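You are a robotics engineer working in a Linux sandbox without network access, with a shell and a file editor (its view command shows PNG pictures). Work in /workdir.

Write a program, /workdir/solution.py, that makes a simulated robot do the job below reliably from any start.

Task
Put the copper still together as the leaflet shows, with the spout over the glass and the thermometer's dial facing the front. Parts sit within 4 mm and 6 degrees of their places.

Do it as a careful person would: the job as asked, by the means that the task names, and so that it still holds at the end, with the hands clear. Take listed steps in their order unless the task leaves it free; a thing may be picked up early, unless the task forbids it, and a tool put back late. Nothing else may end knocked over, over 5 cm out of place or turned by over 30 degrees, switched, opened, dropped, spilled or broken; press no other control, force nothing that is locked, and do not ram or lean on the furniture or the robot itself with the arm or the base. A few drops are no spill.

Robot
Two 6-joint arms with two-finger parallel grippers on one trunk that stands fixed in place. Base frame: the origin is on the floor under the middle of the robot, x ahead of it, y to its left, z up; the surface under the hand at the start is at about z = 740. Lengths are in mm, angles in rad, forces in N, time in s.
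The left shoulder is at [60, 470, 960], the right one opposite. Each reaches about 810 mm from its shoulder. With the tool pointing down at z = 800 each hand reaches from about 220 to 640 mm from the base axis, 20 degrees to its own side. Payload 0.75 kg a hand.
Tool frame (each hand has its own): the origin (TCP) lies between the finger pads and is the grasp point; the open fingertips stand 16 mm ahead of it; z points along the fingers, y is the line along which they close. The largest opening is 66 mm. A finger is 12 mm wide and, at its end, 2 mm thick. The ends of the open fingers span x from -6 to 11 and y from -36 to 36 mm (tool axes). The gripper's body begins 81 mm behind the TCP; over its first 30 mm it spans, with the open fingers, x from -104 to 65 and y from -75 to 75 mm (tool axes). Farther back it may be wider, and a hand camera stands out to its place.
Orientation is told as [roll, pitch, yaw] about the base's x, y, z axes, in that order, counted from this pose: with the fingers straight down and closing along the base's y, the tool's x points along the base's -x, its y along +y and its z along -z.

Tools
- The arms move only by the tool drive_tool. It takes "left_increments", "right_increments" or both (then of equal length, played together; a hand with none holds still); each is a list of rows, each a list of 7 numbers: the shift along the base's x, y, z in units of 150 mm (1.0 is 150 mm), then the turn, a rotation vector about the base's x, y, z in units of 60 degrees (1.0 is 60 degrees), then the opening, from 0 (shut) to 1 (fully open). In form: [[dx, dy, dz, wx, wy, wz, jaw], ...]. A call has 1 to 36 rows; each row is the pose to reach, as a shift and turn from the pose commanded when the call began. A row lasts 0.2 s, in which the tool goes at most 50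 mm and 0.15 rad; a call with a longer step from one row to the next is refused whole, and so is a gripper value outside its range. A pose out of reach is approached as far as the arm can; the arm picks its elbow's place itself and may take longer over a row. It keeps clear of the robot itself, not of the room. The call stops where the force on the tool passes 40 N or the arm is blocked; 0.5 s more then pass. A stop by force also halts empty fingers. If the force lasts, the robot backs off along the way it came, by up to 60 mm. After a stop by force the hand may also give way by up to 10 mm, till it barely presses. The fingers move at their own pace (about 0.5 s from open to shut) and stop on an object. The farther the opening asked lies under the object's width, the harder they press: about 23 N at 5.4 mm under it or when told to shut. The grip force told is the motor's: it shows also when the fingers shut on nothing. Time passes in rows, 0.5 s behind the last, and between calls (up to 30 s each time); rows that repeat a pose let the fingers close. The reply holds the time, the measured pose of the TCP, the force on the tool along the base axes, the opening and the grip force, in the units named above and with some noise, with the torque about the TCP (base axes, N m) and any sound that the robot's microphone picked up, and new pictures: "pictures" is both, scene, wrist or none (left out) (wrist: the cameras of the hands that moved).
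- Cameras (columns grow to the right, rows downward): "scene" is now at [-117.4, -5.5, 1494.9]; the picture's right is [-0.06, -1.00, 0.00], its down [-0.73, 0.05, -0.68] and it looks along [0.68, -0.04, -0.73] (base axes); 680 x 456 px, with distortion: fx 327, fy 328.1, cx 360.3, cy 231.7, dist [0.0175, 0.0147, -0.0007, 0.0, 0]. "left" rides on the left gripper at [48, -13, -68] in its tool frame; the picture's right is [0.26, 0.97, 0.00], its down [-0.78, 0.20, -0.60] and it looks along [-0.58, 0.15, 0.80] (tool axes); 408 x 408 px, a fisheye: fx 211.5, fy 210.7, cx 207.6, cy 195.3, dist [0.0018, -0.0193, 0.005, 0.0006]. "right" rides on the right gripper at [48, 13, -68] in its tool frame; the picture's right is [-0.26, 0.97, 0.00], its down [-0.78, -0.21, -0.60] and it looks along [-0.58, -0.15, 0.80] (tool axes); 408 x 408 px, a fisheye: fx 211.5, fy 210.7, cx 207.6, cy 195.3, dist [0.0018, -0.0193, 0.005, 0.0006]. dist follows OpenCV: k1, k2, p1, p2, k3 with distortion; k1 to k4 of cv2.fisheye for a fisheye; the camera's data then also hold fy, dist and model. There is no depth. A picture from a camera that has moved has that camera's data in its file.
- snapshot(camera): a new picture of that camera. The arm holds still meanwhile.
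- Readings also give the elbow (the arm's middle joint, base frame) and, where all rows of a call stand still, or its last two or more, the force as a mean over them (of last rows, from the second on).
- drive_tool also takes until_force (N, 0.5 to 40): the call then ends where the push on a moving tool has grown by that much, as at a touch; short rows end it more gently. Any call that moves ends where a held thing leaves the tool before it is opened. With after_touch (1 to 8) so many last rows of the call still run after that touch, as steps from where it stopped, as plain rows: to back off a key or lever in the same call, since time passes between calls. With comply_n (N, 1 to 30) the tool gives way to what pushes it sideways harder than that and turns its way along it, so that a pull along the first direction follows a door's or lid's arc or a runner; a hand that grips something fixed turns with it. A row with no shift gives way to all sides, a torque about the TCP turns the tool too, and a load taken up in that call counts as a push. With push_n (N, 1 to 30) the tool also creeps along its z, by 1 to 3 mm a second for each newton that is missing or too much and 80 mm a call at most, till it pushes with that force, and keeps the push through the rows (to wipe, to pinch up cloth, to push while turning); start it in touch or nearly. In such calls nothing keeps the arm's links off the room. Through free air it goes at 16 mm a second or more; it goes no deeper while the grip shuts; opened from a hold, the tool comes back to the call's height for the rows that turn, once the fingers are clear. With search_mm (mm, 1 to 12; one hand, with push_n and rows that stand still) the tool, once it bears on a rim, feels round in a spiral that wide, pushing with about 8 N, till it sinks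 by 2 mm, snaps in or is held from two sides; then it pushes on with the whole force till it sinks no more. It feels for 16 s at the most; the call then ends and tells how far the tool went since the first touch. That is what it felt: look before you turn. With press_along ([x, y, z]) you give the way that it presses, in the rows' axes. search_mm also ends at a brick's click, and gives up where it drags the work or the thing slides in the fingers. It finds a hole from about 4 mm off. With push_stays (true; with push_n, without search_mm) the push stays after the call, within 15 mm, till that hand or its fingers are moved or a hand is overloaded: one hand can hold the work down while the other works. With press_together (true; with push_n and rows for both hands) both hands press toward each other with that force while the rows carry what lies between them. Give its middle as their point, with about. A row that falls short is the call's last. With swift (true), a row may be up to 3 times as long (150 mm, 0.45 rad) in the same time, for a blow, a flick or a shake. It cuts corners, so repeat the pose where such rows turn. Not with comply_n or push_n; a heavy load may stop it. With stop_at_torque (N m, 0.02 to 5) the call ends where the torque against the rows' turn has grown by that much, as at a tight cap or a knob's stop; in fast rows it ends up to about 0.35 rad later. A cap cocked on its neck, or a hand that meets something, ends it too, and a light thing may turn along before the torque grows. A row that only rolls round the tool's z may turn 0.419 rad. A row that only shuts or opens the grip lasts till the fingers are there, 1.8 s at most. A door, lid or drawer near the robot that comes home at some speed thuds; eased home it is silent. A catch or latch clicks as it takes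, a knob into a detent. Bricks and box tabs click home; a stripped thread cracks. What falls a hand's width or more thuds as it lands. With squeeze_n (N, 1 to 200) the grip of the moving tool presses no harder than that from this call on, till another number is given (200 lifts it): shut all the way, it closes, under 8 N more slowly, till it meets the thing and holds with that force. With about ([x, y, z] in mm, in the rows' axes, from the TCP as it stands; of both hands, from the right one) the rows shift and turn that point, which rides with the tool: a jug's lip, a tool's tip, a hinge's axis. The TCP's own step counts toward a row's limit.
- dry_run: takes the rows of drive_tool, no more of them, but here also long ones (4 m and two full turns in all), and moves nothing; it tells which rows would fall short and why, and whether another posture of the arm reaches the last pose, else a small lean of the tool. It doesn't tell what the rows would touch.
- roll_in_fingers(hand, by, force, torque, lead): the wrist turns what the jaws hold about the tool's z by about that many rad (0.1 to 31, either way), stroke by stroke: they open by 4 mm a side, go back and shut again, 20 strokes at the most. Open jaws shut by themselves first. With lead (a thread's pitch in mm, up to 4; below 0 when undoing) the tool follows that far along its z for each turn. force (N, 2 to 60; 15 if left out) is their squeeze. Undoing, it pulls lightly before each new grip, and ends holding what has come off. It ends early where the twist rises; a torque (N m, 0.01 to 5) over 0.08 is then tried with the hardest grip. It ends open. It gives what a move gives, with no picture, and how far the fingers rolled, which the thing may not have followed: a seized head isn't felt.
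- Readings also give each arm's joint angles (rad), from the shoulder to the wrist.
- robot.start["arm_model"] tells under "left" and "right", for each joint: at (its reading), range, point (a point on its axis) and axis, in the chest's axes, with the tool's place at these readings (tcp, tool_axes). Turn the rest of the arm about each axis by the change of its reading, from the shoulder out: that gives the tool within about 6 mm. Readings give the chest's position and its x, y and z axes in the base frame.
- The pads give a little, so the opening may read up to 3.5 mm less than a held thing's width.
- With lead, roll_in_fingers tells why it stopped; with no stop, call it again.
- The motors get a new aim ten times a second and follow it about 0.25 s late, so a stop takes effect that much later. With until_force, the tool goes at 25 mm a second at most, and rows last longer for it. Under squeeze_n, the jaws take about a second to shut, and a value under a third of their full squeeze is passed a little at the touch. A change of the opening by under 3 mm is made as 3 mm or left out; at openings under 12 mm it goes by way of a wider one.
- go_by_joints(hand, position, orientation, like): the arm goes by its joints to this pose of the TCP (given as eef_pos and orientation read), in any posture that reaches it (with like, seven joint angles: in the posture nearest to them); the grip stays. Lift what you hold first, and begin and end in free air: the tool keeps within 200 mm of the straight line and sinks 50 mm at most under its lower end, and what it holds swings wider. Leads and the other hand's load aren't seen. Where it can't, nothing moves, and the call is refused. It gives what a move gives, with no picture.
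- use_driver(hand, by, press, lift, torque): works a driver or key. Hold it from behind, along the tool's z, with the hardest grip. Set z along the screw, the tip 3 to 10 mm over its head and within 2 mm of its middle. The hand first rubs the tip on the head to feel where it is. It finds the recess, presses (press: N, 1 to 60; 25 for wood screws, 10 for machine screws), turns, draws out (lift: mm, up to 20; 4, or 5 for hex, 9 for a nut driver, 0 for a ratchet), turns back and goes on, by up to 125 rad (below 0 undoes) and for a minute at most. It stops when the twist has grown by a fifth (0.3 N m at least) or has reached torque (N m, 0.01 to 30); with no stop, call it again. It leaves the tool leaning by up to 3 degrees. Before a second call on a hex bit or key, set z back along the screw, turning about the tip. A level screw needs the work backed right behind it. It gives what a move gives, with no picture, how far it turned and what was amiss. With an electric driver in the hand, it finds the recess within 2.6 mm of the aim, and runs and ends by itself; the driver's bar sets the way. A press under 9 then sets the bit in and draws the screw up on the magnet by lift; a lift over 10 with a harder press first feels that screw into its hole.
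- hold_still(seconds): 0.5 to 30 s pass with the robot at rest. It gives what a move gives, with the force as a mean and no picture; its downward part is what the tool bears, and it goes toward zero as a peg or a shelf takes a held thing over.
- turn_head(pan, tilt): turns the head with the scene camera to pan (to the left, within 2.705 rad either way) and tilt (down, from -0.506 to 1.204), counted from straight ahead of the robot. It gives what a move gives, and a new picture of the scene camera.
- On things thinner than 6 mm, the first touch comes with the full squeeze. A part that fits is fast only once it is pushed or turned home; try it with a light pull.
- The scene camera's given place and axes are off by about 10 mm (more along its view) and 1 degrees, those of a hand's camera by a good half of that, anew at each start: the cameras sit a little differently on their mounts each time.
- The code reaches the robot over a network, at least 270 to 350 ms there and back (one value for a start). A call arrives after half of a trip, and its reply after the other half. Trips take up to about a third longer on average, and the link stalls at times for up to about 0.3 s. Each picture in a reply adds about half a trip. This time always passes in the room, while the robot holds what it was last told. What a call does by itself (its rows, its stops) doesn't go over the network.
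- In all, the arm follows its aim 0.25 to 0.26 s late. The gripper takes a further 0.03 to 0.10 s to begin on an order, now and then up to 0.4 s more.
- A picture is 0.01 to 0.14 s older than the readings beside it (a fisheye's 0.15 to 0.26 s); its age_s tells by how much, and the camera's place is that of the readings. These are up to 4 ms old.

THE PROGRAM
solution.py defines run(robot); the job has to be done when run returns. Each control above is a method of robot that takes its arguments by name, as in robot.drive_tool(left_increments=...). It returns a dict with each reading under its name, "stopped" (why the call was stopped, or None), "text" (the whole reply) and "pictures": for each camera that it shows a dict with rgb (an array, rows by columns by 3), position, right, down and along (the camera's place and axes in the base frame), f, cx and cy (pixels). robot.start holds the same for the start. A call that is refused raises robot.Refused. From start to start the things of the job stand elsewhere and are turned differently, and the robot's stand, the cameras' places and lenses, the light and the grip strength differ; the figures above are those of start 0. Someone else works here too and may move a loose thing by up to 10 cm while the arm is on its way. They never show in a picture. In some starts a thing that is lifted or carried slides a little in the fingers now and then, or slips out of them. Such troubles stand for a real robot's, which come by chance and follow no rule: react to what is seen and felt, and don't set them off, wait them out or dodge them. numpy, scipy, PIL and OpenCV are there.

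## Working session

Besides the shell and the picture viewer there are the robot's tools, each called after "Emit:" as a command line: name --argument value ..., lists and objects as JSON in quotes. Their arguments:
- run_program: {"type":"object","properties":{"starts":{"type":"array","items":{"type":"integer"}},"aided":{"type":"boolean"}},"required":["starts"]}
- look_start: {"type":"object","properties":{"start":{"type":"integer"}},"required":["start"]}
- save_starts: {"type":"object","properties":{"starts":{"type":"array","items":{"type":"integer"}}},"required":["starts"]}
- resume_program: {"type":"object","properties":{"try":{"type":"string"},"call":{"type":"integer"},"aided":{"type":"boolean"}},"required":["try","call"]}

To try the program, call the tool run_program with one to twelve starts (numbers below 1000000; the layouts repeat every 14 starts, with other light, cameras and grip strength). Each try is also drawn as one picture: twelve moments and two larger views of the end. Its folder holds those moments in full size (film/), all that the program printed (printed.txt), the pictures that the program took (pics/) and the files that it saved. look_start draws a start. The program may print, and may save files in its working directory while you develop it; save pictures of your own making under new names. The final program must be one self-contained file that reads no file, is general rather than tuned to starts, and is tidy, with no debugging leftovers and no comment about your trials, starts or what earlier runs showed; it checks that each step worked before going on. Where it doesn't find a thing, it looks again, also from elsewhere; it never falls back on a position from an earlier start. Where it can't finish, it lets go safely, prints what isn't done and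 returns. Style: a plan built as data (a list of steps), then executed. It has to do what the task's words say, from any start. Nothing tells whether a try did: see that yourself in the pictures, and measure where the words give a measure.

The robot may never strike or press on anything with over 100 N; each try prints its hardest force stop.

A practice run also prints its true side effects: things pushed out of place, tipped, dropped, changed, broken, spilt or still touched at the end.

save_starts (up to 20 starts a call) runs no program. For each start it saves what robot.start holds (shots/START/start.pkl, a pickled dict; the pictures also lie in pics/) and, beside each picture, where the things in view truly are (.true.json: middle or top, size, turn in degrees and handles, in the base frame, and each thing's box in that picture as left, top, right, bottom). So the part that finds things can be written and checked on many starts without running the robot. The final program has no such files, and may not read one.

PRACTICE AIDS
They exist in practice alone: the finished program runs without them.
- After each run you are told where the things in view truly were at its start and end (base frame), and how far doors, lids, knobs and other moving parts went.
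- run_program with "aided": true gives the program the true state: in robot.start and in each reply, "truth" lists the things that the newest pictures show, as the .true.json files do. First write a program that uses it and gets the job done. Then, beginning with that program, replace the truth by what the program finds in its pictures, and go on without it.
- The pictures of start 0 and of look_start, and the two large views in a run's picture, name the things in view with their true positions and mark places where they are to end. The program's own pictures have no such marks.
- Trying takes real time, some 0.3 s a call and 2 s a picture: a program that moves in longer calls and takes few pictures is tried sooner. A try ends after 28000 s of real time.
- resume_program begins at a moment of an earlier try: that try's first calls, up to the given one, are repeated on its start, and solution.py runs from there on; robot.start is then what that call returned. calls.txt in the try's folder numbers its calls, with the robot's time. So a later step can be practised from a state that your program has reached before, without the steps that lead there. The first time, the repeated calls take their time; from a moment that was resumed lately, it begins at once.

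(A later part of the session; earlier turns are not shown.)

```bash
cd /workdir/dev; cat h_world.py
```

```text
# ---------------------------------------------------------------- what the robot knows

ROUGH, SEEN, SURE = range(3)  # how well a part's pose is known
DIAL_MARKS = 0.06  # unevenness of the light on a face from which it counts as the dial
PERCHES = {"pipe": pose((-27.5, 0, 12)), "thermometer": pose((94, 0, 46.5))}  # in the holder
WELL = pose((-40, 0, 116))  # the thermometer's place in the pipe


def on_table(part, place, shift, turn):
    """Covariance of a part's pose when it may lie anywhere near, but flat on the table."""
    spin = 0 if part.symmetry == ROUND and place[2, 2] > 0.99 else turn
    return told_in(pose(rot=place[:3, :3].T), variance((shift, shift, 0.3), (0.2, 0.2, spin)))


class World:
    """The arms, the cameras and the parts, with their poses kept up to date from pictures."""

    def __init__(self, robot):
        self.robot, self.frames = robot, Frames()
        self.arms = {hand: Arm(robot, hand) for hand in HANDS}
        self.mounts, self.synced, self.trust = {}, {}, {}
        self.table, self.picture, self.touched = None, None, set()
        self.shunned = {hand: [] for hand in HANDS}  # poses of each gripper at which something went wrong
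        self.album, self.lead, self.dial_odds = [], 0.0, 0.0  # the views of the thermometer, and what they tell
        self.frames.put("scene camera", None, np.eye(4), variance((8, 8, 12), 1.0))
        for hand, arm in self.arms.items():
            chain = [(f"{hand} stand", variance(6, 0.6))]
            chain += [(f"{hand} joint {k}", variance(0, 2.2 * np.eye(3)[axis])) for k, (_, axis) in enumerate(JOINTS)]
            chain += [(f"{hand} flange", variance(3, 1.5)), (hand, SWAY), (f"{hand} camera", MOUNT)]
            for (name, cov), parent in zip(chain, [None] + [name for name, _ in chain]):
                self.frames.put(name, parent, np.eye(4), cov)
            self.mounts[hand] = inverse(arm.tool) @ Picture(robot.start["pictures"][hand]).told
            self.frames.given[f"{hand} stand"] = pose(SHOULDER[hand])
            self.frames.given[f"{hand} flange"] = pose(FINGERS_AT + (0, 0, WRIST_TO_TCP))
            self.frames.given[f"{hand} camera"] = pose(-FINGERS_AT) @ self.mounts[hand]
            self.synced[hand] = arm.joints
            self.sync(hand)

    def place(self, name):
        return self.frames.place(name)

    def parts(self):
        return [name for name in KIT if name in self.trust]

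    def centre(self, name):
        return carry(self.place(name), KIT[name].shape.centre)

    def lowest(self, name):
        return carry(self.place(name), KIT[name].coarse)[:, 2].min()

    def held(self, hand):
        return next((name for name in self.parts() if self.frames.parent[name] == hand), None)

    def sync(self, hand):
        joints = self.arms[hand].joints
        self.frames.fade(hand, np.exp(-np.abs(joints - self.synced[hand]).max() / 0.4), SWAY)
        self.synced[hand] = joints
        for k, angle in enumerate(joints):
            self.frames.given[f"{hand} joint {k}"] = link(k, angle)

    def calibration(self, hand):
        """What lies before and behind the nominal arm, and the offsets of its joints."""
        own = self.frames.own
        before = self.place(f"{hand} stand") @ pose(-SHOULDER[hand])
        behind = pose(FINGERS_AT) @ own[f"{hand} flange"] @ own[hand]
        return before, behind, np.array([rot_log(own[f"{hand} joint {k}"][:3, :3]).sum() for k in range(6)])

    def joints_for(self, hand, grippers):
        before, behind, offsets = self.calibration(hand)
        return joints_for(hand, inverse(before) @ grippers @ inverse(behind)) - offsets

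    def grippers_at(self, hand, path):
        before, behind, offsets = self.calibration(hand)
        return before @ tool_at(hand, path + offsets) @ behind

    def shape(self, name):
        return jaws(round(4 * self.arms[name].width) / 4) if name in HANDS else KIT[name].shape

    def bodies(self, eye, but=None):
        """The posed shapes that may show in a camera."""
        bodies = [(self.shape(name), self.place(name)) for name in (*self.parts(), *HANDS) if name != but]
        return bodies + [(PLATFORM, np.eye(4))] + [(PALM, self.place(hand)) for hand in HANDS if eye != f"{hand} camera"]

    def obstacles(self, but=None):
        things = [(KIT[name].shape, self.place(name)) for name in self.parts() if name != but]
        return things + [(PLATFORM, np.eye(4))]

    def snapshot(self, camera):
        reply = self.robot.snapshot(camera=camera)
        picture = Picture(reply["pictures"][camera])
        picture.eye, picture.seen, picture.missed, self.picture = f"{camera} camera", {}, set(), picture
        if camera in HANDS:
            self.arms[camera].joints = joints_for(camera, picture.told @ inverse(self.mounts[camera]))
            self.sync(camera)
        else:
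            self.frames.given[picture.eye] = picture.told
        dev_shot(self, picture, reply)  # DEV
        return picture

    def fit(self, picture, name, looseness=0.0, start=None):
        cov = self.frames.spread(name, picture.eye) + looseness
        others = self.bodies(picture.eye, name)
        return Fit(picture, self.place(picture.eye), self.shape(name), others, self.place(name), cov, start)

    def accept(self, picture, name, fit):
        dev_fit(self, picture, name, fit)  # DEV
        self.frames.update(name, picture.eye, inverse(self.place(picture.eye)) @ fit.place, fit.weight, fit.pull)
        picture.seen[name] = fit
        if name == "thermometer" and picture.fisheye:
            self.read_dial(picture)

    def track(self, picture, name, may_jump=False):
        """Corrects a pose from the picture, and notes in it whether the thing showed where it was expected."""
        fit, held = self.fit(picture, name), self.frames.parent[name] in HANDS
        if may_jump and (held or fit.support < 0.55 or fit.surprise > MOST_SURPRISE):
            jump = variance(4, 6) if KIT[name].pinches else on_table(KIT[name], self.place(name), 5, 3)
            jump = self.slip(name, 4, 7) if held else jump
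            loose = self.fit(picture, name, jump)
            if loose.support > max(fit.support + (0.08 if held else 0.15), FIRM_SUPPORT) or fit.surprise > MOST_SURPRISE:
                note("      jump", name, f"{fit.support:.2f} {fit.surprise:.1f} -> {loose.support:.2f}", untwist(inverse(self.place(name)) @ loose.place) / (1, 1, 1, DEG, DEG, DEG))  # DEV
                self.frames.loosen(name, jump)
                fit = loose
        if fit.support > GOOD_SUPPORT and fit.surprise < MOST_SURPRISE:
            spun = may_jump and KIT[name].axis is not None and (held or KIT[name].telltale) and self.spin(picture, name, fit)
            return self.accept(picture, name, spun or fit)
        dev_miss(self, picture, name, fit)  # DEV
        if fit.count > (20 if held else 80) and picture.fisheye and not POOR_SUPPORT < fit.support <= GOOD_SUPPORT:
            picture.missed.add(name)

    def find_fingers(self, hand, views):
        """Learns where a hand's camera sits from pictures of its fingers, each paired with their shape at that time."""
        eye = f"{hand} camera"

        def fits(place, cov):
            return [Fit(picture, self.place(eye), shape, [], place, cov) for picture, shape in views]

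        starts = [self.place(hand) @ pose(shift) for shift in itertools.product((-10, 0, 10), repeat=3)]
        found = sorted((fit for start in starts for fit in fits(start, variance(5, 0.3))), key=lambda fit: -fit.support)
        best = max((fit.place for fit in found[:36]), key=lambda place: sum(fit.support for fit in fits(place, variance(0.7, 0.1))))
        note("      fingers", [round(fit.support, 2) for fit in fits(best, variance(0.7, 0.1))], untwist(inverse(self.place(hand)) @ best) / (1, 1, 1, DEG, DEG, DEG))  # DEV
        self.frames.put(eye, hand, inverse(best @ self.frames.given[eye]) @ self.place(eye), variance(1.5, 0.6), self.frames.given[eye])

    def spin(self, picture, name, fit):
        """Looks for the spout, handles, well or stem of a part of which only the body shows; returns a better fit, if there is one."""
        axis, camera, others = KIT[name].axis, self.place(picture.eye), self.bodies(picture.eye, name)
        if fit.turn_votes(axis) > (-1.5 if name == "thermometer" else TURN_VOTES):
            return None
        places = [fit.place @ axis @ pose(rot=rot_z(a)) @ inverse(axis) for a in np.arange(-48, 49, 8) * DEG]
        best = max((Fit(picture, camera, KIT[name].shape, others, place, told_in(axis, variance(0.3, (0.4, 0.4, 4)))) for place in places),
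                   key=lambda trial: trial.turn_votes(axis))
        if DEVS["verbose"]: note("      spin?", name, f"{fit.turn_votes(axis):.1f} -> {best.turn_votes(axis):.1f}", untwist(inverse(self.place(name)) @ best.place)[3:] / DEG)  # DEV
        if best.turn_votes(axis) < max(fit.turn_votes(axis) + 5, TURN_VOTES) or best.support < fit.support - 0.03:
            return None
        note("      spin", name, f"{fit.turn_votes(axis):.1f} -> {best.turn_votes(axis):.1f}", untwist(inverse(self.place(name)) @ best.place) / (1, 1, 1, DEG, DEG, DEG))  # DEV
        self.frames.restart(name, inverse(self.place(name)) @ best.place, told_in(axis, variance(0.5, (1, 1, 5))))
        return best

    def slip(self, name, shift, turn):
        """Covariance of a held part's pose when it shifts and turns that much where it is pinched."""
        return told_in(self.frames.between(self.frames.parent[name], name) @ PINCH, variance(shift, turn))

    def swing(self, picture, name):
        """Looks for a held part that has swung round between the fingers."""
        hand = self.frames.parent[name]
        pinch, camera, others = self.place(hand) @ PINCH, self.place(picture.eye), self.bodies(picture.eye, name)
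        places = [pinch @ pose(rot=rot_y(a)) @ inverse(pinch) @ self.place(name) for a in np.arange(-108, 109, 12) * DEG]
        fit = max((Fit(picture, camera, KIT[name].shape, others, place, self.slip(name, 5, 6)) for place in places),
                  key=lambda fit: fit.support * min(fit.count, 60))
        note("      swing", name, f"{fit.support:.2f}", untwist(inverse(self.place(name)) @ fit.place) / (1, 1, 1, DEG, DEG, DEG))  # DEV
        if fit.support > FIRM_SUPPORT:
            self.frames.put(name, hand, inverse(self.place(hand)) @ fit.place, self.slip(name, 5, 6))
            self.accept(picture, name, fit)
            picture.missed.discard(name)

    def perch(self, name):
        """The place that the holder has for a part, if any."""
        return self.place("holder") @ PERCHES[name] if name in PERCHES and "holder" in self.trust else None

    def stacked(self, name):
        """Whether a part sits on the base, or is the base with parts on it."""
        return any(self.frames.parent[other] == "base" for other in (self.parts() if name == "base" else [name]))

    def possible(self, name, place):
        """Whether the table or the holder can bear a part in this pose. The leaflet faces the robot; a laden base isn't turned round."""
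        if name == "leaflet":
            return place[0, 0] > 0.5
        if name == "base" and self.stacked(name):
            return gap(place, self.place(name))[1] < 90 * DEG
        if self.perch(name) is None:
            return True
        if carry(place, KIT[name].cloud)[:, 2].min() > TABLE_Z + 6:
            return np.linalg.norm((self.perch(name) - place)[:2, 3]) < 22
        return np.any(np.abs(carry(inverse(self.place("holder")), place[:3, 3]))[:2] > (117, 32))

    def search(self, picture, name, area, rests, loose, refuted):
        """The likeliest pose of a part in the area: its merit, the pose before the fit, its covariance and the fit."""
        part, camera, others = KIT[name], self.place(picture.eye), self.bodies(picture.eye, name)
        search = Search(picture, camera, others, self.table, part, area, carry(rests[0], part.shape.centre)[2])
        found = [(score, place) for score, place in search.candidates(rests, 3 if loose else 6, refuted)
                 if loose or self.possible(name, place)]
        top = max([score for score, _ in found], default=0)

        def examine(place):
            cov = variance(15, 12) if loose else on_table(part, place, 30, 15)
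            self.frames.put("guess", None, place, cov)
            fit = Fit(picture, camera, part.shape, others, place, self.frames.spread("guess", picture.eye), place)
            merit = fit.support + (0.4 if picture.fisheye else 1.0) * search.slide(fit.place, 0)[0] / top
            dev_trial(name, merit, place, fit)  # DEV
            return merit, place, cov, fit

        trials = [examine(place) for score, place in found[:20 if loose else 10] if score > max(0.3 * top, 0)]
        if trials and part.symmetry != ROUND and part.pinches and not loose:
            _, place, _, fit = max(trials, key=lambda trial: trial[0])
            for _, spun in search.spins(fit.place):
                trials.append(examine(pose((*spun[:2, 3], place[2, 3]), rot_z(heading(spun @ inverse(place))) @ place[:3, :3])))
        return max(trials, key=lambda trial: trial[0], default=None)

    def search_faint(self, picture, area, refuted):
        """Like `search`, for the thermometer, whose edges only stand out over several pictures."""
        part, picture.camera, picture.others = KIT["thermometer"], self.place(picture.eye), self.bodies(picture.eye, "thermometer")
        self.album = [*self.album[-5:], picture]
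        charts = [Chart(view, view.camera, view.others, self.table, area, TABLE_Z + 12, 3) for view in self.album]
        spots = charts[0].spots(sum(chart.roundness(view) for chart, view in zip(charts, self.album)), 17, 6, refuted)
        starts = [shifted(part.rests[k], (*spot, 0)) for spot in spots for k in (0, 1, 3)]
        hosts = {"holder": PERCHES["thermometer"], "thermometer": np.eye(4)} | ({"pipe": WELL} if "thermometer" in self.touched else {})
        starts += [self.place(name) @ local for name, local in hosts.items() if self.trust.get(name)]
        place, count, rival = poll(self.album, part, starts or part.rests[:1], self.obstacles("thermometer"))
        self.lead, cov = count - rival, variance(2, 5) if "thermometer" in self.touched else on_table(part, place, 2, 8)
        self.frames.put("guess", None, place, cov)
        note(f"      poll {len(self.album)} views {count:.0f}/{rival:.0f}", err("thermometer", place))  # DEV
        return count, place, cov, Fit(picture, picture.camera, part.shape, picture.others, place, self.frames.spread("guess", picture.eye), place)

    def find(self, picture, name, centre=None, reach=0.0, refuted=()):
        """Searches the table, or the area round `centre`, for a part and tracks it; tells whether it showed."""
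        part, area = KIT[name], self.table if centre is None else centre[:2] + np.array([[-reach], [reach]])
        aloft, faint = centre is not None and centre[2] > TABLE_Z + 75 and name in self.touched, name == "thermometer"
        if faint:
            best = self.search_faint(picture, area, refuted)
        else:
            perched = [shifted(part.rests[0], PERCHES[name][:3, 3] * UP)] if self.perch(name) is not None else []
            rests = part.rests if name in self.touched else part.rests[:1]
            best = None if aloft else self.search(picture, name, area, rests + perched, False, refuted)
        if name in self.touched and part.pinches and (best is None or best[3].support < (0.5 if faint else 0.8)):
            rests = [shifted(rest, UP * (centre[2] - carry(rest, part.shape.centre)[2] if aloft else 6)) for rest in part.tumbles]
            other = self.search(picture, name, area, rests, True, refuted)
            if best is None or other and other[3].support > best[3].support + 0.1 and other[3].votes > best[3].votes:
                best = other
        if best is None or best[3].support < (GOOD_SUPPORT if faint else FIRM_SUPPORT if picture.fisheye else GOOD_SUPPORT / 3):
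            return False
        _, place, cov, fit = best
        alike = part.likest(fit.place, self.place(name)) if name in self.trust else None
        near = alike is not None and np.all(np.less(gap(alike, self.place(name)), (6, 20 * DEG) if faint else (40, 30 * DEG)))
        again = self.fit(picture, name, start=alike) if near else not fit.shows_turn and picture.seen.get(name)
        if not (again and again.surprise < MOST_SURPRISE and again.support > fit.support - (0.15 if faint or not near else 0.04)):
            self.forget(name)
            self.frames.put(name, None, place, cov)
            self.accept(picture, name, fit)
        elif name not in picture.seen:
            self.accept(picture, name, again)
        self.trust[name] = max(self.trust.get(name, ROUGH), SEEN if picture.fisheye else ROUGH)
        return True

    def turn_shows(self, name):
        part, fit = KIT[name], self.picture.seen.get(name)
        return bool(fit) and (part.symmetry == ROUND or fit.shows_turn and not (part.telltale and fit.turn_votes(part.axis) < TURN_VOTES))

    def settled(self, name):
        """Whether the newest picture leaves no doubt about which way a part is turned."""
        turns = np.diag(self.frames.spread(name, self.picture.eye))[3:5 if KIT[name].symmetry == ROUND else 6]
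        if name == "thermometer":
            plain = self.dial_odds > 1 and (self.frames.parent[name] or len(self.album) > (2 if self.lead > 6 else 4))
            turns = turns[2:] if self.frames.parent[name] else turns
        else:
            plain = self.turn_shows(name)
        return plain and turns.max() < ((1.5 if self.frames.parent[name] else 4) * DEG) ** 2

    def roofed(self, name):
        """Whether a part stands under the pot, where it hardly shows and can't get away."""
        if name not in ("burner", "trivet") or self.frames.parent[name] != "base" or not self.trust.get("pot"):
            return False
        over = self.place("pot")[:3, 3] - self.place(name)[:3, 3]
        return np.hypot(*over[:2]) < 20 and over[2] > 30

    def doubt(self, *names, level=SEEN):
        for name in names:
            if name in self.trust and not self.roofed(name):
                self.trust[name] = min(self.trust[name], SEEN if self.frames.parent[name] else level)

    def doubt_near(self, point, reach):
        near = [name for name in self.parts() if name != "leaflet" and self.frames.parent[name] not in HANDS
                and np.linalg.norm((self.centre(name) - point)[:2]) < reach + KIT[name].shape.radius]
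        self.doubt(*near)
        self.touched.update(near)

    def forget(self, name):
        self.trust.pop(name, None)
        if name == "thermometer":
            self.dial_odds = 0.0

    def drop(self, name):
        """Reckons with a part having fallen from where it was last known to be."""
        below = self.centre(name) * (1, 1, 0)
        self.forget(name)
        self.frames.put(name, None, shifted(KIT[name].rests[0], below), variance(100, 90))
        self.trust[name] = ROUGH
        self.doubt_near(below, 120)

    def jostle(self, *names):
        """Allows for these things having shifted a little at a touch."""
        for name in set(names):
            self.frames.loosen(name, variance(0.3, 0.3) if KIT[name].pinches else on_table(KIT[name], self.place(name), 0.5, 0.2) / 2)

    def pin_stem(self):
        """Turns the estimate of a thermometer that stands in the well about its middle, till the stem is in the well too."""
        if not (self.trust.get("thermometer") and self.trust.get("pipe")):
            return
        middle, foot = carry(self.frames.between("thermometer", "pipe"), (0, 0, 0)), carry(WELL, (0, 0, -29))
        turn = turn_onto(UP, -carry(self.frames.between("pipe", "thermometer"), foot))
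        if np.abs(middle - WELL[:3, 3]).max() < 5 and turn[2, 2] > np.cos(14 * DEG):
            self.frames.own["thermometer"] = self.frames.own["thermometer"] @ pose(rot=turn)

    def read_dial(self, picture):
        """Tells the thermometer's dial from its plain back by the marks on it, and turns the estimate to suit."""
        camera, place = self.place(picture.eye), self.place("thermometer")
        eye = carry(inverse(place), camera[:3, 3])
        x, z = np.mgrid[-13:13.1, -13:13.1].reshape(2, -1)
        face = np.c_[x, np.full(len(x), 5.6 * np.sign(eye[1])), z][np.hypot(x, z) < 13.2]
        pixels, rays = picture.project(carry(inverse(camera) @ place, face)), carry(place, face) - camera[:3, 3]
        depth = cast_all(self.bodies(picture.eye, "thermometer"), camera[:3, 3], unit(rays))[0]
        shown = picture.inside(pixels) & (depth > np.linalg.norm(rays, axis=1))
        size = shown.mean() * abs(unit(eye)[1]) * (150 / np.linalg.norm(eye)) ** 2
        if shown.mean() < 0.9 or abs(unit(eye)[1]) < 0.35 or size < 0.25:
            return
        light = np.log(picture.sample(pixels[shown])[:, 1] + 14)
        trend = np.c_[face[shown], face[shown] ** 2]
        marks = np.std(light - trend @ np.linalg.lstsq(trend, light, rcond=None)[0])
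        self.dial_odds += np.clip(2 * np.log(marks / DIAL_MARKS), -1.5, 1.5) * -np.sign(eye[1])
        note(f"      dial marks {marks:.3f} size {size:.2f} side {np.sign(eye[1])} odds {self.dial_odds:.1f}", dev_side(self, picture))  # DEV
        if self.dial_odds < 0:
            self.frames.respin("thermometer", pose(rot=rot_z(np.pi)))
            self.dial_odds *= -1

    def prominence(self, picture, name):
        """How large a part shows in a picture, roughly."""
        points = carry(self.frames.between(name, picture.eye), KIT[name].coarse)
        shown = picture.inside(picture.project(points), 12).mean()
        return shown, np.sqrt(shown) * KIT[name].shape.radius / np.linalg.norm(points, axis=1).mean()

    def look(self, hand, *focus):
        """Takes a picture with a hand's camera and corrects all that shows in it; returns the names of those things.
        The things in `focus` may have jumped, but of those that sit on the base only the first."""
        picture, held = self.snapshot(hand), self.held(hand)
        if held:
            self.frames.loosen(held, self.slip(held, 0.3, 0.5))
            self.track(picture, held, True)
            if held not in picture.seen:
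                self.swing(picture, held)
        elif (fit := self.fit(picture, hand)).support > FINGER_SUPPORT and fit.surprise < MOST_SURPRISE:
            self.accept(picture, hand, fit)
        sizes = {name: self.prominence(picture, name) for name in self.parts() if name not in ("leaflet", held)}
        for name in sorted(sizes, key=lambda name: -sizes[name][1]):
            shown, size = sizes[name]
            if self.trust[name] > ROUGH and (size > 0.09 or name in focus):
                self.track(picture, name, name in (focus[:1] if self.frames.parent[name] == "base" else focus))
                if name in picture.missed and (shown > 0.9 or name in focus):
                    self.doubt(name)
            elif name not in (*self.touched, *focus, "thermometer") and shown > (0.85 if KIT[name].pinches else 0.55) and size > 0.12:
                self.find(picture, name, self.centre(name), 60)
        self.pin_stem()
        dev_looked(self, picture, picture.seen, focus)  # DEV
        return picture.seen

    def overview(self, names, refuted=()):
        """Roughly places these parts from a picture of the whole table; returns those that showed."""
        picture = self.snapshot("scene")
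        if self.table is None:
            self.table = table_corners(picture, self.place(picture.eye))
        for name in self.parts():
            if self.trust[name] == SURE and self.frames.parent[name] not in HANDS:
                self.track(picture, name)
        found = []
        for name in names:
            perch = None if name in self.touched or refuted else self.perch(name)
            if self.find(picture, name, None if perch is None else perch[:3, 3], 40, refuted):
                found.append(name)
        dev_looked(self, picture, picture.seen, list(names))  # DEV
        return found
```

```bash
cd /workdir/dev; cat i_plan.py; cat g_find.py
```

```text
# ---------------------------------------------------------------- planning

APPROACH, HOVER = 35.0, 25.0  # free way behind a grip, and over a part's entry into its place
STANDOFF = 80.0  # how far behind its grip a hand takes a first look
PRESS = 3.0  # how far below its place a part is aimed
REST = 1.0  # the same for a loose part that is about to be let go
REGRIP_COST, TIGHT_COST = 3.5, 6.0
CLEARANCE, LOW_CARRY, SAFE_HEIGHT = 30.0, 35.0, 135.0  # on the way: from things; a load and an empty hand over the table


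class Station:
    """A place for a part: a pose in the frame `parent`, shifted so that its mates meet.
    A mate is a point of the part, another part and the point on that one. `entry` is how deep the part sinks in.
    A part that stands `loose` in its hole is best set down in a narrow grip."""

    def __init__(self, parent, local, entry=0.0, mates=(), loose=False, cost=0.0):
        self.parent, self.local, self.entry, self.mates, self.loose, self.cost = parent, local, entry, mates, loose, cost
        self.near = [other for other in (parent, *(other for _, other, _ in mates)) if other]

    def turned(self, angle, cost=0.0):
        return Station(self.parent, self.local @ pose(rot=rot_z(angle)), self.entry, self.mates, self.loose, cost)

    def drawback(self, width):
        return self.cost + REGRIP_COST * self.loose * (width > 20)

    def miss(self, world, place):
        """How far a part in this pose is off sideways and upward, where it is off most."""
        points = [point for point, _, _ in self.mates] + [(0, 0, 0)] * (self.loose or not self.mates)
        apart = carry(place, points) - carry(self.place(world), points)
        return np.linalg.norm(apart[:, :2], axis=1).max(), apart[:, 2].max()

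    def place(self, world):
        place = world.place(self.parent) @ self.local
        if not self.mates:
            return place
        own = np.array([point for point, _, _ in self.mates], float)
        theirs = np.array([carry(world.place(other), point) for _, other, point in self.mates])
        if len(own) == 2:
            place = pose(place[:3, 3], turn_onto(place[:3, :3] @ (own[1] - own[0]), theirs[1] - theirs[0]) @ place[:3, :3])
        return shifted(place, np.mean(theirs - carry(place, own), 0))


def room_at(points, pad, obstacles):
    """The least free room round each set of points."""
    room = np.minimum((2 * (points[..., 2] - TABLE_Z) - pad).min(-1), FAR)
    low, high = points.min(-2) - np.max(pad), points.max(-2) + np.max(pad)
    for shape, place in obstacles:
        corners = carry(place, shape.faces.reshape(-1, 3))
        near = np.all((low < corners.max(0) + FAR) & (high > corners.min(0) - FAR), -1)
        if near.any():
            room[near] = np.minimum(room[near], (shape.distance(carry(inverse(place), points[near])) - pad).min(-1))
    return room


def arm_room(hand, joints, clouds, pad, obstacles):
    return np.minimum(room_at(clouds, pad, obstacles), room_at(limbs_at(hand, joints), LIMB_RADIUS, obstacles))


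def pose_costs(world, hand, grippers, openings, obstacles, moves=(), margin=2.5):
    """How awkward each gripper pose is; the arm also has to reach the poses that `moves` make of them."""
    tilt = np.arccos(np.clip(-grippers[:, 2, 2], -1, 1))
    costs, least = np.full(len(grippers), np.inf), margin - 2
    some = np.flatnonzero(tilt < (85 - 2 * margin) * DEG)
    joints = np.array([world.joints_for(hand, poses) for poses in (grippers[some], *(move(grippers[some]) for move in moves))])
    costs[some] = (tilt[some] / (50 * DEG)) ** 2 + strain(joints, least / 100).max(0)
    costs[some] += TIGHT_COST * np.isinf(strain(joints, margin / 100)).max(0)
    costs[some[np.ptp(joints, axis=0).max(-1) > 1]] = np.inf
    for place in world.shunned[hand]:
        far, turn = np.linalg.norm(stray(place, grippers).reshape(-1, 2, 3), axis=2).T
        costs += 2.5 * (far < 70) * np.maximum(1 - turn / (40 * DEG), 0)
    for opening in np.unique(openings):
        chosen = np.isfinite(costs[some]) & (openings[some] == opening)
        points, pad = gripper_points(opening)
        room = arm_room(hand, joints[0, chosen], carry_all(grippers[some[chosen]], points), pad, obstacles)
        costs[some[chosen]] += np.where(room > least, 2 * np.maximum(1 - room / 16, 0) ** 2 + TIGHT_COST * (room < margin), np.inf)
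    return costs


def backed(grippers, by=APPROACH):
    return grippers @ pose((0, 0, -by))


def cheapest(costs, most=40):
    """The indices of the lowest finite costs, in order."""
    return [np.unravel_index(k, costs.shape) for k in np.argsort(costs, None)[:most] if np.isfinite(costs.flat[k])]


class Moves:
    """The cheapest way to bring a part to one of its goals, setting it down for a new grip where that helps."""

    def __init__(self, world, name, goals=(), stopovers=list):
        self.world, self.name, self.goals, self.stopovers = world, name, list(goals), stopovers
        self.obstacles = world.obstacles(name)
        self.grips, self.widths, self.drawbacks, self.blind = KIT[name].grips

    def costs(self, hand, grippers, openings, entry, margin=2.5):
        return pose_costs(self.world, hand, grippers, openings, self.obstacles,
                          (backed, lambda poses: shifted(poses, (0, 0, entry + HOVER))), margin)

    def grip_costs(self, place, slack, entry):
        return np.array([self.costs(hand, place @ self.grips, opening_for(self.widths, slack), entry) for hand in HANDS])

    def station_costs(self, stations):
        costs = [self.grip_costs(station.place(self.world), LEAVING, station.entry) + 3 * self.blind * (station.entry > 0)
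                 + station.drawback(self.widths) for station in stations]
        return np.reshape(costs, (-1, len(HANDS), len(self.grips)))

    def direct(self):
        """What it costs to end the move, for each hand and grip."""
        return self.station_costs(self.goals).min(0, initial=np.inf)

    def detours(self):
        """The stopovers, the cost of going on from each, and the cost of each hand and grip when they may be used."""
        stations, onward = self.stopovers(), self.direct
        costs = self.station_costs(stations)
        for _ in range(4):
            values = (costs + onward + self.drawbacks).min((1, 2)) + REGRIP_COST
            onward = np.minimum(onward, (costs + values[:, None, None]).min(0, initial=np.inf))
        return stations, values, onward

    def start_costs(self):
        """The turns that the closing fingers may give the part, and for each what it costs to take it by each hand and grip."""
        place = self.world.place(self.name)
        swivels = KIT[self.name].swivels if self.world.frames.parent[self.name] is None and abs(place[2, 1]) < 0.7 else [0.0]
        return swivels, np.array([self.grip_costs(swivelled(place, a), TAKING, 12.0) + 25 * a * a + self.drawbacks for a in swivels])

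    def first_grip(self):
        """The hand, its grip, the part's width there and how far the fingers turn the part; None if there is no way."""
        swivels, start = self.start_costs()
        totals = start + self.direct
        if totals.min() > start.min() + REGRIP_COST:
            totals = start + self.detours[2]
        for swivel, hand, index in cheapest(totals):
            gripper = swivelled(self.world.place(self.name), swivels[swivel]) @ self.grips[index]
            if has_way(self.world, HANDS[hand], backed(gripper, STANDOFF)):
                note(f"  plan {self.name}: {HANDS[hand]} cost {totals[swivel, hand, index]:.1f} of {totals.min():.1f} (direct {(start + self.direct).min():.1f}) width {self.widths[index]} swivel {swivels[swivel] / DEG:.0f} tilt {np.arccos(-gripper[2, 2]) / DEG:.0f}")  # DEV
                return HANDS[hand], self.grips[index], self.widths[index], swivels[swivel]
        return None

    def blocker(self):
        """A part on the table whose removal would give room for a grip."""
        world = self.world
        for other in sorted(world.parts(), key=lambda other: np.linalg.norm(world.centre(other) - world.centre(self.name))):
            if other != self.name and KIT[other].pinches and world.frames.parent[other] is None:
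                trial = Moves(world, self.name, self.goals, self.stopovers)
                trial.obstacles = [thing for thing in self.obstacles if thing[0] is not KIT[other].shape]
                if np.isfinite(trial.start_costs()[1]).sum() > np.isfinite(self.start_costs()[1]).sum() and trial.first_grip():
                    return other
        return None

    def twist(self, goal):
        """The grip that turns the part best toward the goal without lifting it, and the stations that it passes."""
        place = self.world.place(self.name)
        turn = wrap(heading(place) - heading(goal.place(self.world)))
        turns = np.linspace(turn, 0, int(abs(turn) / (14 * DEG)) + 2)
        stations = [goal.turned(angle) for angle in turns]
        costs = np.maximum.accumulate([self.grip_costs(station.place(self.world), TAKING, -HOVER) for station in stations])
        totals = (costs + self.drawbacks + 3 * self.blind + goal.drawback(self.widths) + (REGRIP_COST * (turns != 0) + 8 * np.abs(turns))[:, None, None])[1:]
        last, hand, index = np.unravel_index(np.argmin(totals), totals.shape)
        note(f"  plan twist {self.name}: {HANDS[hand]} cost {totals.min():.1f} width {self.widths[index]} from {turn / DEG:.0f} to {turns[last + 1] / DEG:.0f}")  # DEV
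        return ((HANDS[hand], self.grips[index], self.widths[index], 0.0), stations[:last + 2]) if np.isfinite(totals.min()) else None

    def destination(self, hand):
        """Where to take the part, now that the hand holds it; None if this grip fits nowhere."""
        grip, opening = self.world.frames.between(hand, self.name), opening_for([self.world.arms[hand].width], LEAVING)

        def costs(stations):
            return np.array([self.costs(hand, (station.place(self.world) @ grip)[None], opening, station.entry, 1.5)[0]
                             + station.drawback(self.world.arms[hand].width) for station in stations])

        stations, totals = self.goals, costs(self.goals)
        if totals.min(initial=np.inf) > REGRIP_COST + 1.5:
            extra, values, _ = self.detours
            stations, totals = stations + extra, np.r_[totals, costs(extra) + np.minimum(values, 50)]
        for station in (stations[index] for index, in cheapest(totals)):
            if has_way(self.world, hand, shifted(station.place(self.world), (station.entry + HOVER) * UP) @ grip):
                return station
        return None


def free_spots(world, name):
    """Points on the table with room for the part, and how cramped a hand is over each."""
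    part, obstacles = KIT[name], world.obstacles(name)
    spots = np.array([(x, y, TABLE_Z) for x in range(280, 601, 20) for y in range(-440, 441, 20)])
    reach, ring = np.linalg.norm(part.cloud - part.shape.centre, axis=1).max() + 10, np.arange(16) * np.pi / 8
    disc = np.array([around(a, share * reach, z) for a in ring for share in (0.3, 0.65, 1) for z in (20, 50)])
    spots = spots[room_at(spots[:, None] + disc, 0, obstacles) > 15]
    cone = np.array([around(a, radius, z) for a in ring for radius, z in ((50, 40), (60, 110), (120, 110), (140, 200))])
    return spots, FAR - room_at(spots[:, None] + cone, 0, obstacles)


def table_stations(world, name, shun=None):
    """Free places on the table for both hands and for each, far from the part `shun`, with the part turned every way."""
    part, chosen, stations = KIT[name], [], []
    spots, cramp = free_spots(world, name)
    left, right = (np.maximum(np.linalg.norm(spots - SHOULDER[hand], axis=1), 470) for hand in HANDS)
    for far in (left, right, *[np.maximum(left, right)] * 5, left, right):
        fit = [spot for spot in spots[np.argsort(far + (3 if len(chosen) % 2 else 1.5) * cramp)]
               if all(np.linalg.norm(spot - other) > 85 for other in chosen)
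               and (shun is None or np.linalg.norm(spot - world.centre(shun)) > 260)]
        chosen += fit[:1]
    rests, down = {"pipe": part.rests[1:], "thermometer": part.rests[1:2]}.get(name, part.rests), -world.place(name)[2, :3]
    if name not in PERCHES and world.frames.parent[name] is None and all(abs(rest[2, 2] + down[2]) > 0.2 for rest in rests):
        rests = [*rests, part.resting(down)]
    for spot, rest in itertools.product(chosen, rests):
        for turn in part.turns(rest, 30):
            place = pose(rot=rot_z(turn)) @ rest
            stations.append(Station(None, shifted(place, (*(spot - carry(place, part.shape.centre))[:2], 0)), cost=2.0 * (rest[2, 2] < 0.9)))
    if name == "pipe" and world.trust.get("holder") == SURE:
        stations.append(Station("holder", PERCHES[name], 12))
    return stations


def drawn_in(world, hand, grippers, stretch=590.0):
    """Joint angles for these poses, each drawn in till the wrist is within `stretch` of the shoulder."""
    before, behind, _ = world.calibration(hand)
    tools = inverse(before) @ grippers @ inverse(behind)
    wrist = tools[..., :3, 3] - WRIST_TO_TCP * tools[..., :3, 2] - SHOULDER[hand]
    excess = np.linalg.norm(wrist[..., :2], axis=-1) - np.sqrt(np.maximum(stretch ** 2 - wrist[..., 2] ** 2, 0))
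    grippers = grippers.copy()
    grippers[..., :2, 3] -= unit(wrist[..., :2]) * np.maximum(excess, 0)[..., None]
    return world.joints_for(hand, grippers)


def nearest_joints(world, hand, gripper):
    return np.clip(drawn_in(world, hand, gripper), JOINT_LOW, JOINT_HIGH)


def has_way(world, hand, gripper):
    return route(world, hand, nearest_joints(world, hand, gripper)) is not None


def within_reach(world, hand, gripper):
    joints = np.clip(world.joints_for(hand, gripper), JOINT_LOW - 0.04, JOINT_HIGH + 0.04)
    return np.all(np.less(gap(world.grippers_at(hand, joints), gripper), (3, 3 * DEG)))


def route(world, hand, goal):
    """A joint path to the goal that passes over everything, with a load level and as low as it can; None if there is none."""
    arm, held = world.arms[hand], world.held(hand)
    points, pad = gripper_points(float(round(arm.width)))
    if held:
        load = carry(world.frames.between(held, hand), KIT[held].coarse)
        points, pad = np.r_[points, load], np.r_[pad, np.full(len(load), 2.0)]

    def rooms(joints):
        return arm_room(hand, joints, carry_all(world.grippers_at(hand, joints), points), pad, world.obstacles(held))

    legs = int(np.abs(goal - arm.joints) @ (4, 3, 3, 1.3, 1.3, 1.5 if held else 0.6)) + 1
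    line = np.linspace(arm.joints, goal, 3 * legs + 1)
    grippers = world.grippers_at(hand, line)
    for gripper, up in zip(grippers if held else (), np.linspace(*grippers[[0, -1], 2, :3], len(line))):
        gripper[:3, :3] = turn_onto(gripper[:3, :3] @ up, UP) @ gripper[:3, :3]
    clouds, level = carry_all(grippers, points), grippers[:, 2, 3]
    along = np.r_[0, np.cumsum(np.linalg.norm(np.diff(clouds[..., :2], axis=0), axis=2).max(1))]
    away = np.array([along, along[-1] - along])
    wanted = np.minimum((rooms(line[[0, -1]])[:, None] + 0.25 * away).min(0), CLEARANCE) - 1

    def at_heights(heights):
        places = np.repeat(grippers[:, None], heights.shape[1], 1)
        places[..., 2, 3] = heights
        joints = line[:, None] + wrap(drawn_in(world, hand, places) - line[:, None])
        return np.clip(joints, JOINT_LOW, JOINT_HIGH), np.isinf(strain(joints))

    floor = level + TABLE_Z + (LOW_CARRY if held else SAFE_HEIGHT) - clouds[..., 2].min(1)
    floor = np.minimum(floor, (level[[0, -1], None] + away).min(0))
    floor = floor if held else np.maximum(floor, level)
    floor[[0, -1]] = level[[0, -1]]
    heights = floor[:, None] + np.arange(0, 380, 20)
    joints, beyond = at_heights(heights)
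    room = rooms(joints.reshape(-1, 6)).reshape(heights.shape)
    tight = (room < wanted[:, None]) | (beyond & (heights < level[:, None]))
    need = np.max(np.where(tight, heights + 20, floor[:, None]), 1)
    if np.any(room[:, -1] < 4) or np.any(room[-1, heights[-1] < need[-2:].max()] < min(3, wanted[-1])):
        return None
    rises = np.r_[0, [need[k:k + 4].max() for k in range(0, 3 * legs, 3)], 0]
    return [*at_heights(np.repeat(np.maximum(rises[:-1], rises[1:]), 3)[:len(line), None])[0][::3, 0], goal]


VIEWS = np.array([place for place, *_ in bar_pinches((0, 0, 0), UP, 0, FINGERTIP) if place[2, 2] < -0.5])


def viewpoints(world, point, distance, floor, tried=(), facing=()):
    """Hands and their poses, that high over the table, for a look at the point from a new side or from one of those `facing`."""
    options = []
    for hand, more in itertools.product(HANDS, (0, 40, 90, 160)):
        grippers = shifted(backed(VIEWS, distance + more), point)
        costs = pose_costs(world, hand, grippers, np.full(len(VIEWS), MAX_OPENING), world.obstacles(), margin=12) + more / 80
        costs[grippers[:, 2, 3] < TABLE_Z + floor] = np.inf
        sights = unit(carry_all(grippers, LENS_AT[None])[:, 0] - point)
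        for eye in tried:
            costs += 3 * np.exp((sights @ unit(eye - point) - 1) / 0.12)
        if len(facing):
            costs += 8 * np.maximum(0.65 - (sights @ np.transpose(facing)).max(1), 0)
        costs += 0.15 * np.abs(world.joints_for(hand, grippers) - world.arms[hand].joints).sum(1)
        options += [(costs[k], hand, grippers[k]) for k in np.argsort(costs)[:12:4] if np.isfinite(costs[k])]
    return [option[1:] for option in sorted(options, key=lambda option: option[0])]


# ---------------------------------------------------------------- searching the table

TABLE_DEPTH, TABLE_WIDTH = (235.0, 900.0), 1360
GRID_STEPS = np.stack(np.mgrid[-4:5, -4:5], -1).reshape(-1, 2)
POLL_SHIFTS = np.stack(np.mgrid[-13.5:14:1.5, -13.5:14:1.5, 0:1], -1).reshape(-1, 3)


def likelihood(tones, material):
    distance = np.sum(((tones - TONES[material]) / TONE_SPREADS[material]) ** 2, -1)
    return (1 + distance / 8) ** -5.5 / np.prod(TONE_SPREADS[material])


def table_tone(picture, camera, bodies):
    """The most common tone where the table should show bare."""
    x, y = np.mgrid[250:760:17, -560:561:20].reshape(2, -1)
    points = np.c_[x, y, np.full(len(x), TABLE_Z)]
    pixels = picture.project(carry(inverse(camera), points))
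    bare = picture.inside(pixels, 8) & np.isinf(cast_all(bodies, camera[:3, 3], unit(points - camera[:3, 3]))[0])
    tones = tone(picture.sample(pixels[bare]) if bare.sum() > 20 else picture.rgb[::12, ::12].reshape(-1, 3))
    tones = tones[tones[:, 0] > np.percentile(tones[:, 0], 90) - 1.5]
    return np.median(tones, 0)


def table_corners(picture, camera):
    """The low and the high corner of the table's top."""
    strip = np.array([[350.0, -1000.0], [600.0, 1000.0]])
    bare = (Chart(picture, camera, [], strip, strip, TABLE_Z, 5).bare > 0.05).mean(0)
    low = strip[0, 1] + 5 * np.argmax(np.convolve(bare, np.ones(TABLE_WIDTH // 5), "valid"))
    return np.c_[TABLE_DEPTH, (low + 20, low + TABLE_WIDTH - 20)]


class Chart:
    """A picture laid flat on a level plane, with the odds for each material against what is known to be there."""

    def __init__(self, picture, camera, bodies, table, area, height, cell):
        self.eye, self.corner, self.height, self.cell = camera[:3, 3], area[0], height, cell
        x, y = np.meshgrid(*(np.arange(low, high, cell) for low, high in area.T), indexing="ij")
        self.pixels = picture.project(carry(inverse(camera), np.stack([x, y, np.full(x.shape, height)], -1)))
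        self.tones = tone(picture.sample(self.pixels, cv2.GaussianBlur(picture.rgb, (0, 0), 0.6)))
        self.tones -= table_tone(picture, camera, bodies)
        self.bare = 0.85 * likelihood(self.tones, MATERIAL["table"]) + 0.15 * likelihood(self.tones, MATERIAL["shadow"])
        self.covered = np.zeros(x.shape, bool)
        for shape, place in bodies:
            mask = self.mask(carry(place, shape.faces))
            materials = range(len(LOOKS)) if MATERIAL["paper"] in shape.paint else np.unique(shape.paint)
            self.bare[mask] += 2 * sum(likelihood(self.tones[mask], material) for material in materials)
            self.covered |= mask
        (x0, y0), (x1, y1) = table
        top = np.array([[(x0, y0, TABLE_Z), (x1, y0, TABLE_Z), (x1, y1, TABLE_Z), (x0, y1, TABLE_Z)]])
        self.open = picture.inside(self.pixels) & self.mask(top)

    def cells(self, points):
        scale = (self.eye[2] - self.height) / np.maximum(self.eye[2] - points[..., 2:], 5)
        flat = self.eye[:2] + (points[..., :2] - self.eye[:2]) * scale
        return np.round((flat - self.corner) / self.cell).astype(int)

    def mask(self, faces):
        image = np.zeros(self.bare.shape, np.uint8)
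        for face in self.cells(faces[np.any(faces[..., 2] < self.eye[2] - 5, 1)]):
            cv2.fillConvexPoly(image, face[:, ::-1].astype(np.int32), 1)
        return cv2.dilate(image, np.ones((3, 3))) > 0

    def odds(self, material):
        odds = np.log((likelihood(self.tones, material) + 0.012) / (self.bare + 0.012))
        return np.clip(odds, np.where(self.covered, -0.3, -1), 3) * self.open

    def stamp(self, part, place):
        """The cells that a part covers and the material that shows in each."""
        points = carry(place, part.cloud)
        order = np.argsort(-points[:, 2])
        cells = self.cells(points[order])
        first = np.unique(cells @ [1 << 16, 1], return_index=True)[1]
        return cells[first], part.paint[order[first]]

    def blurred(self, image, radius):
        return cv2.GaussianBlur(image, (0, 0), radius / self.cell)

    def roundness(self, picture):
        """How much edges of all directions gather round each cell."""
        free = self.open & ~self.covered
        layers = [picture.sample(self.pixels, cv2.GaussianBlur(layer.astype(np.float32), (0, 0), 1))[..., 0] for layer in picture.ridges]
        return np.min([self.blurred((layer - np.sum(layer * free) / (free.sum() + 1)) * free, 10) for layer in layers], 0)

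    def spots(self, heat, radius, count, refuted):
        """The hottest places, about that far apart, but for those that are known to be wrong."""
        found = []
        for i, j in self.cells(np.reshape(refuted, (-1, 3))):
            cv2.circle(heat, (int(j), int(i)), int(radius / self.cell), 0, -1)
        while len(found) < count and heat.max() > 0:
            i, j = np.unravel_index(np.argmax(heat), heat.shape)
            found.append(self.corner + self.cell * np.array([i, j]))
            cv2.circle(heat, (int(j), int(i)), int(1.2 * radius / self.cell), 0, -1)
        return found


class Search:
    """Scores poses of a part on the table by how well its colours fit a picture."""

    def __init__(self, picture, camera, bodies, table, part, area, height):
        self.part, self.radius = part, part.shape.radius
        self.chart = Chart(picture, camera, bodies, table, area + [[-self.radius], [self.radius]],
                           height, np.clip(self.radius / 25, 1.5, 5.0))
        self.odds = np.zeros((len(LOOKS), *self.chart.open.shape), np.float32)
        for material in np.unique(part.paint):
            self.odds[material] = self.chart.odds(material)

    def slide(self, place, reach):
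        """The best score and pose within about `reach` mm of a pose."""
        cells, paint = self.chart.stamp(self.part, place)
        steps = GRID_STEPS * round(reach / self.chart.cell / 4 + 0.49)
        some = slice(None, None, len(cells) // 400 + 1 if reach else 1)
        at = np.clip(cells[some] + steps[:None if reach else 1, None], 0, np.array(self.chart.open.shape) - 1)
        scores = self.odds[paint[some], at[..., 0], at[..., 1]].mean(1) * len(cells) * self.chart.cell ** 2
        return scores.max(), shifted(place, (*steps[np.argmax(scores)] * self.chart.cell, 0))

    def candidates(self, rests, count, refuted):
        """Scores and poses, the best first, from the likeliest few spots."""
        odds, found = np.clip(self.odds[np.unique(self.part.paint)].max(0), -0.1, 3), []
        heat = self.chart.blurred(odds, 0.45 * self.radius) - 0.8 * self.chart.blurred(odds, 1.2 * self.radius)
        for spot, rest in itertools.product(self.chart.spots(heat, self.radius, count, refuted), rests):
            places = [swivelled(rest, turn) for turn in self.part.turns(rest, 12)]
            places = [shifted(place, (*(spot - carry(place, self.part.shape.centre)[:2]), 0)) for place in places]
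            found += peaks([self.slide(self.slide(place, self.radius / 2)[1], self.chart.cell) for place in places])
        return sorted(found, key=lambda trial: -trial[0])

    def spins(self, place):
        """The best scores and poses when the part is turned on its spot."""
        return peaks([self.slide(swivelled(place, turn), 0) for turn in self.part.turns(place, 12)])


def peaks(trials):
    scores = np.array([score for score, _ in trials])
    tops = np.flatnonzero((scores >= np.roll(scores, 1)) & (scores >= np.roll(scores, -1)))
    return [trials[k] for k in tops[np.argsort(-scores[tops])[:2]]]


def votes(picture, shape, place):
    """How well the edges in a picture bear out a shape at each of the POLL_SHIFTS from a pose."""
    edges = Edges(picture, picture.camera, shape, place, [*picture.others, (shape, place)], 400)
    middles = picture.project(carry(inverse(picture.camera), place[:3, 3] + np.r_[POLL_SHIFTS, [(0, 0, 0)]]))
    return np.sum(picture.ridge(edges.pixels + (middles[:-1] - middles[-1])[:, None], edges.normal) - 0.33, 1)


def poll(pictures, part, starts, obstacles):
    """The free pose near one of the starts, turned any way, that several pictures bear out best;
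    its votes, and those of its best rival."""
    core = 0.7 * part.coarse[part.coarse[:, 2] > -17]

    def tally(places):
        counts = np.array([sum(votes(picture, part.shape, place) for picture in pictures)
                           - 1000 * (room_at(carry(place, core) + POLL_SHIFTS[:, None], 0, obstacles) < 1.5) for place in places])
        return counts.max(1), np.array([shifted(place, POLL_SHIFTS[k]) for place, k in zip(places, counts.argmax(1))])

    counts, places = tally([swivelled(place, turn) for place in starts for turn in part.turns(place, 24)])
    finer = tally([swivelled(place, turn * DEG) for place in places[np.argsort(-counts)[:8]] for turn in (-8, 8)])
    counts, places = np.r_[counts, finer[0]], np.r_[places, finer[1]]
    best = places[np.argmax(counts)]
    far, turn = np.array([gap(best, part.likest(place, best)) for place in places]).T
    return best, counts.max(), np.max(counts[(far > 8) | (turn > 45 * DEG)], initial=0)
```

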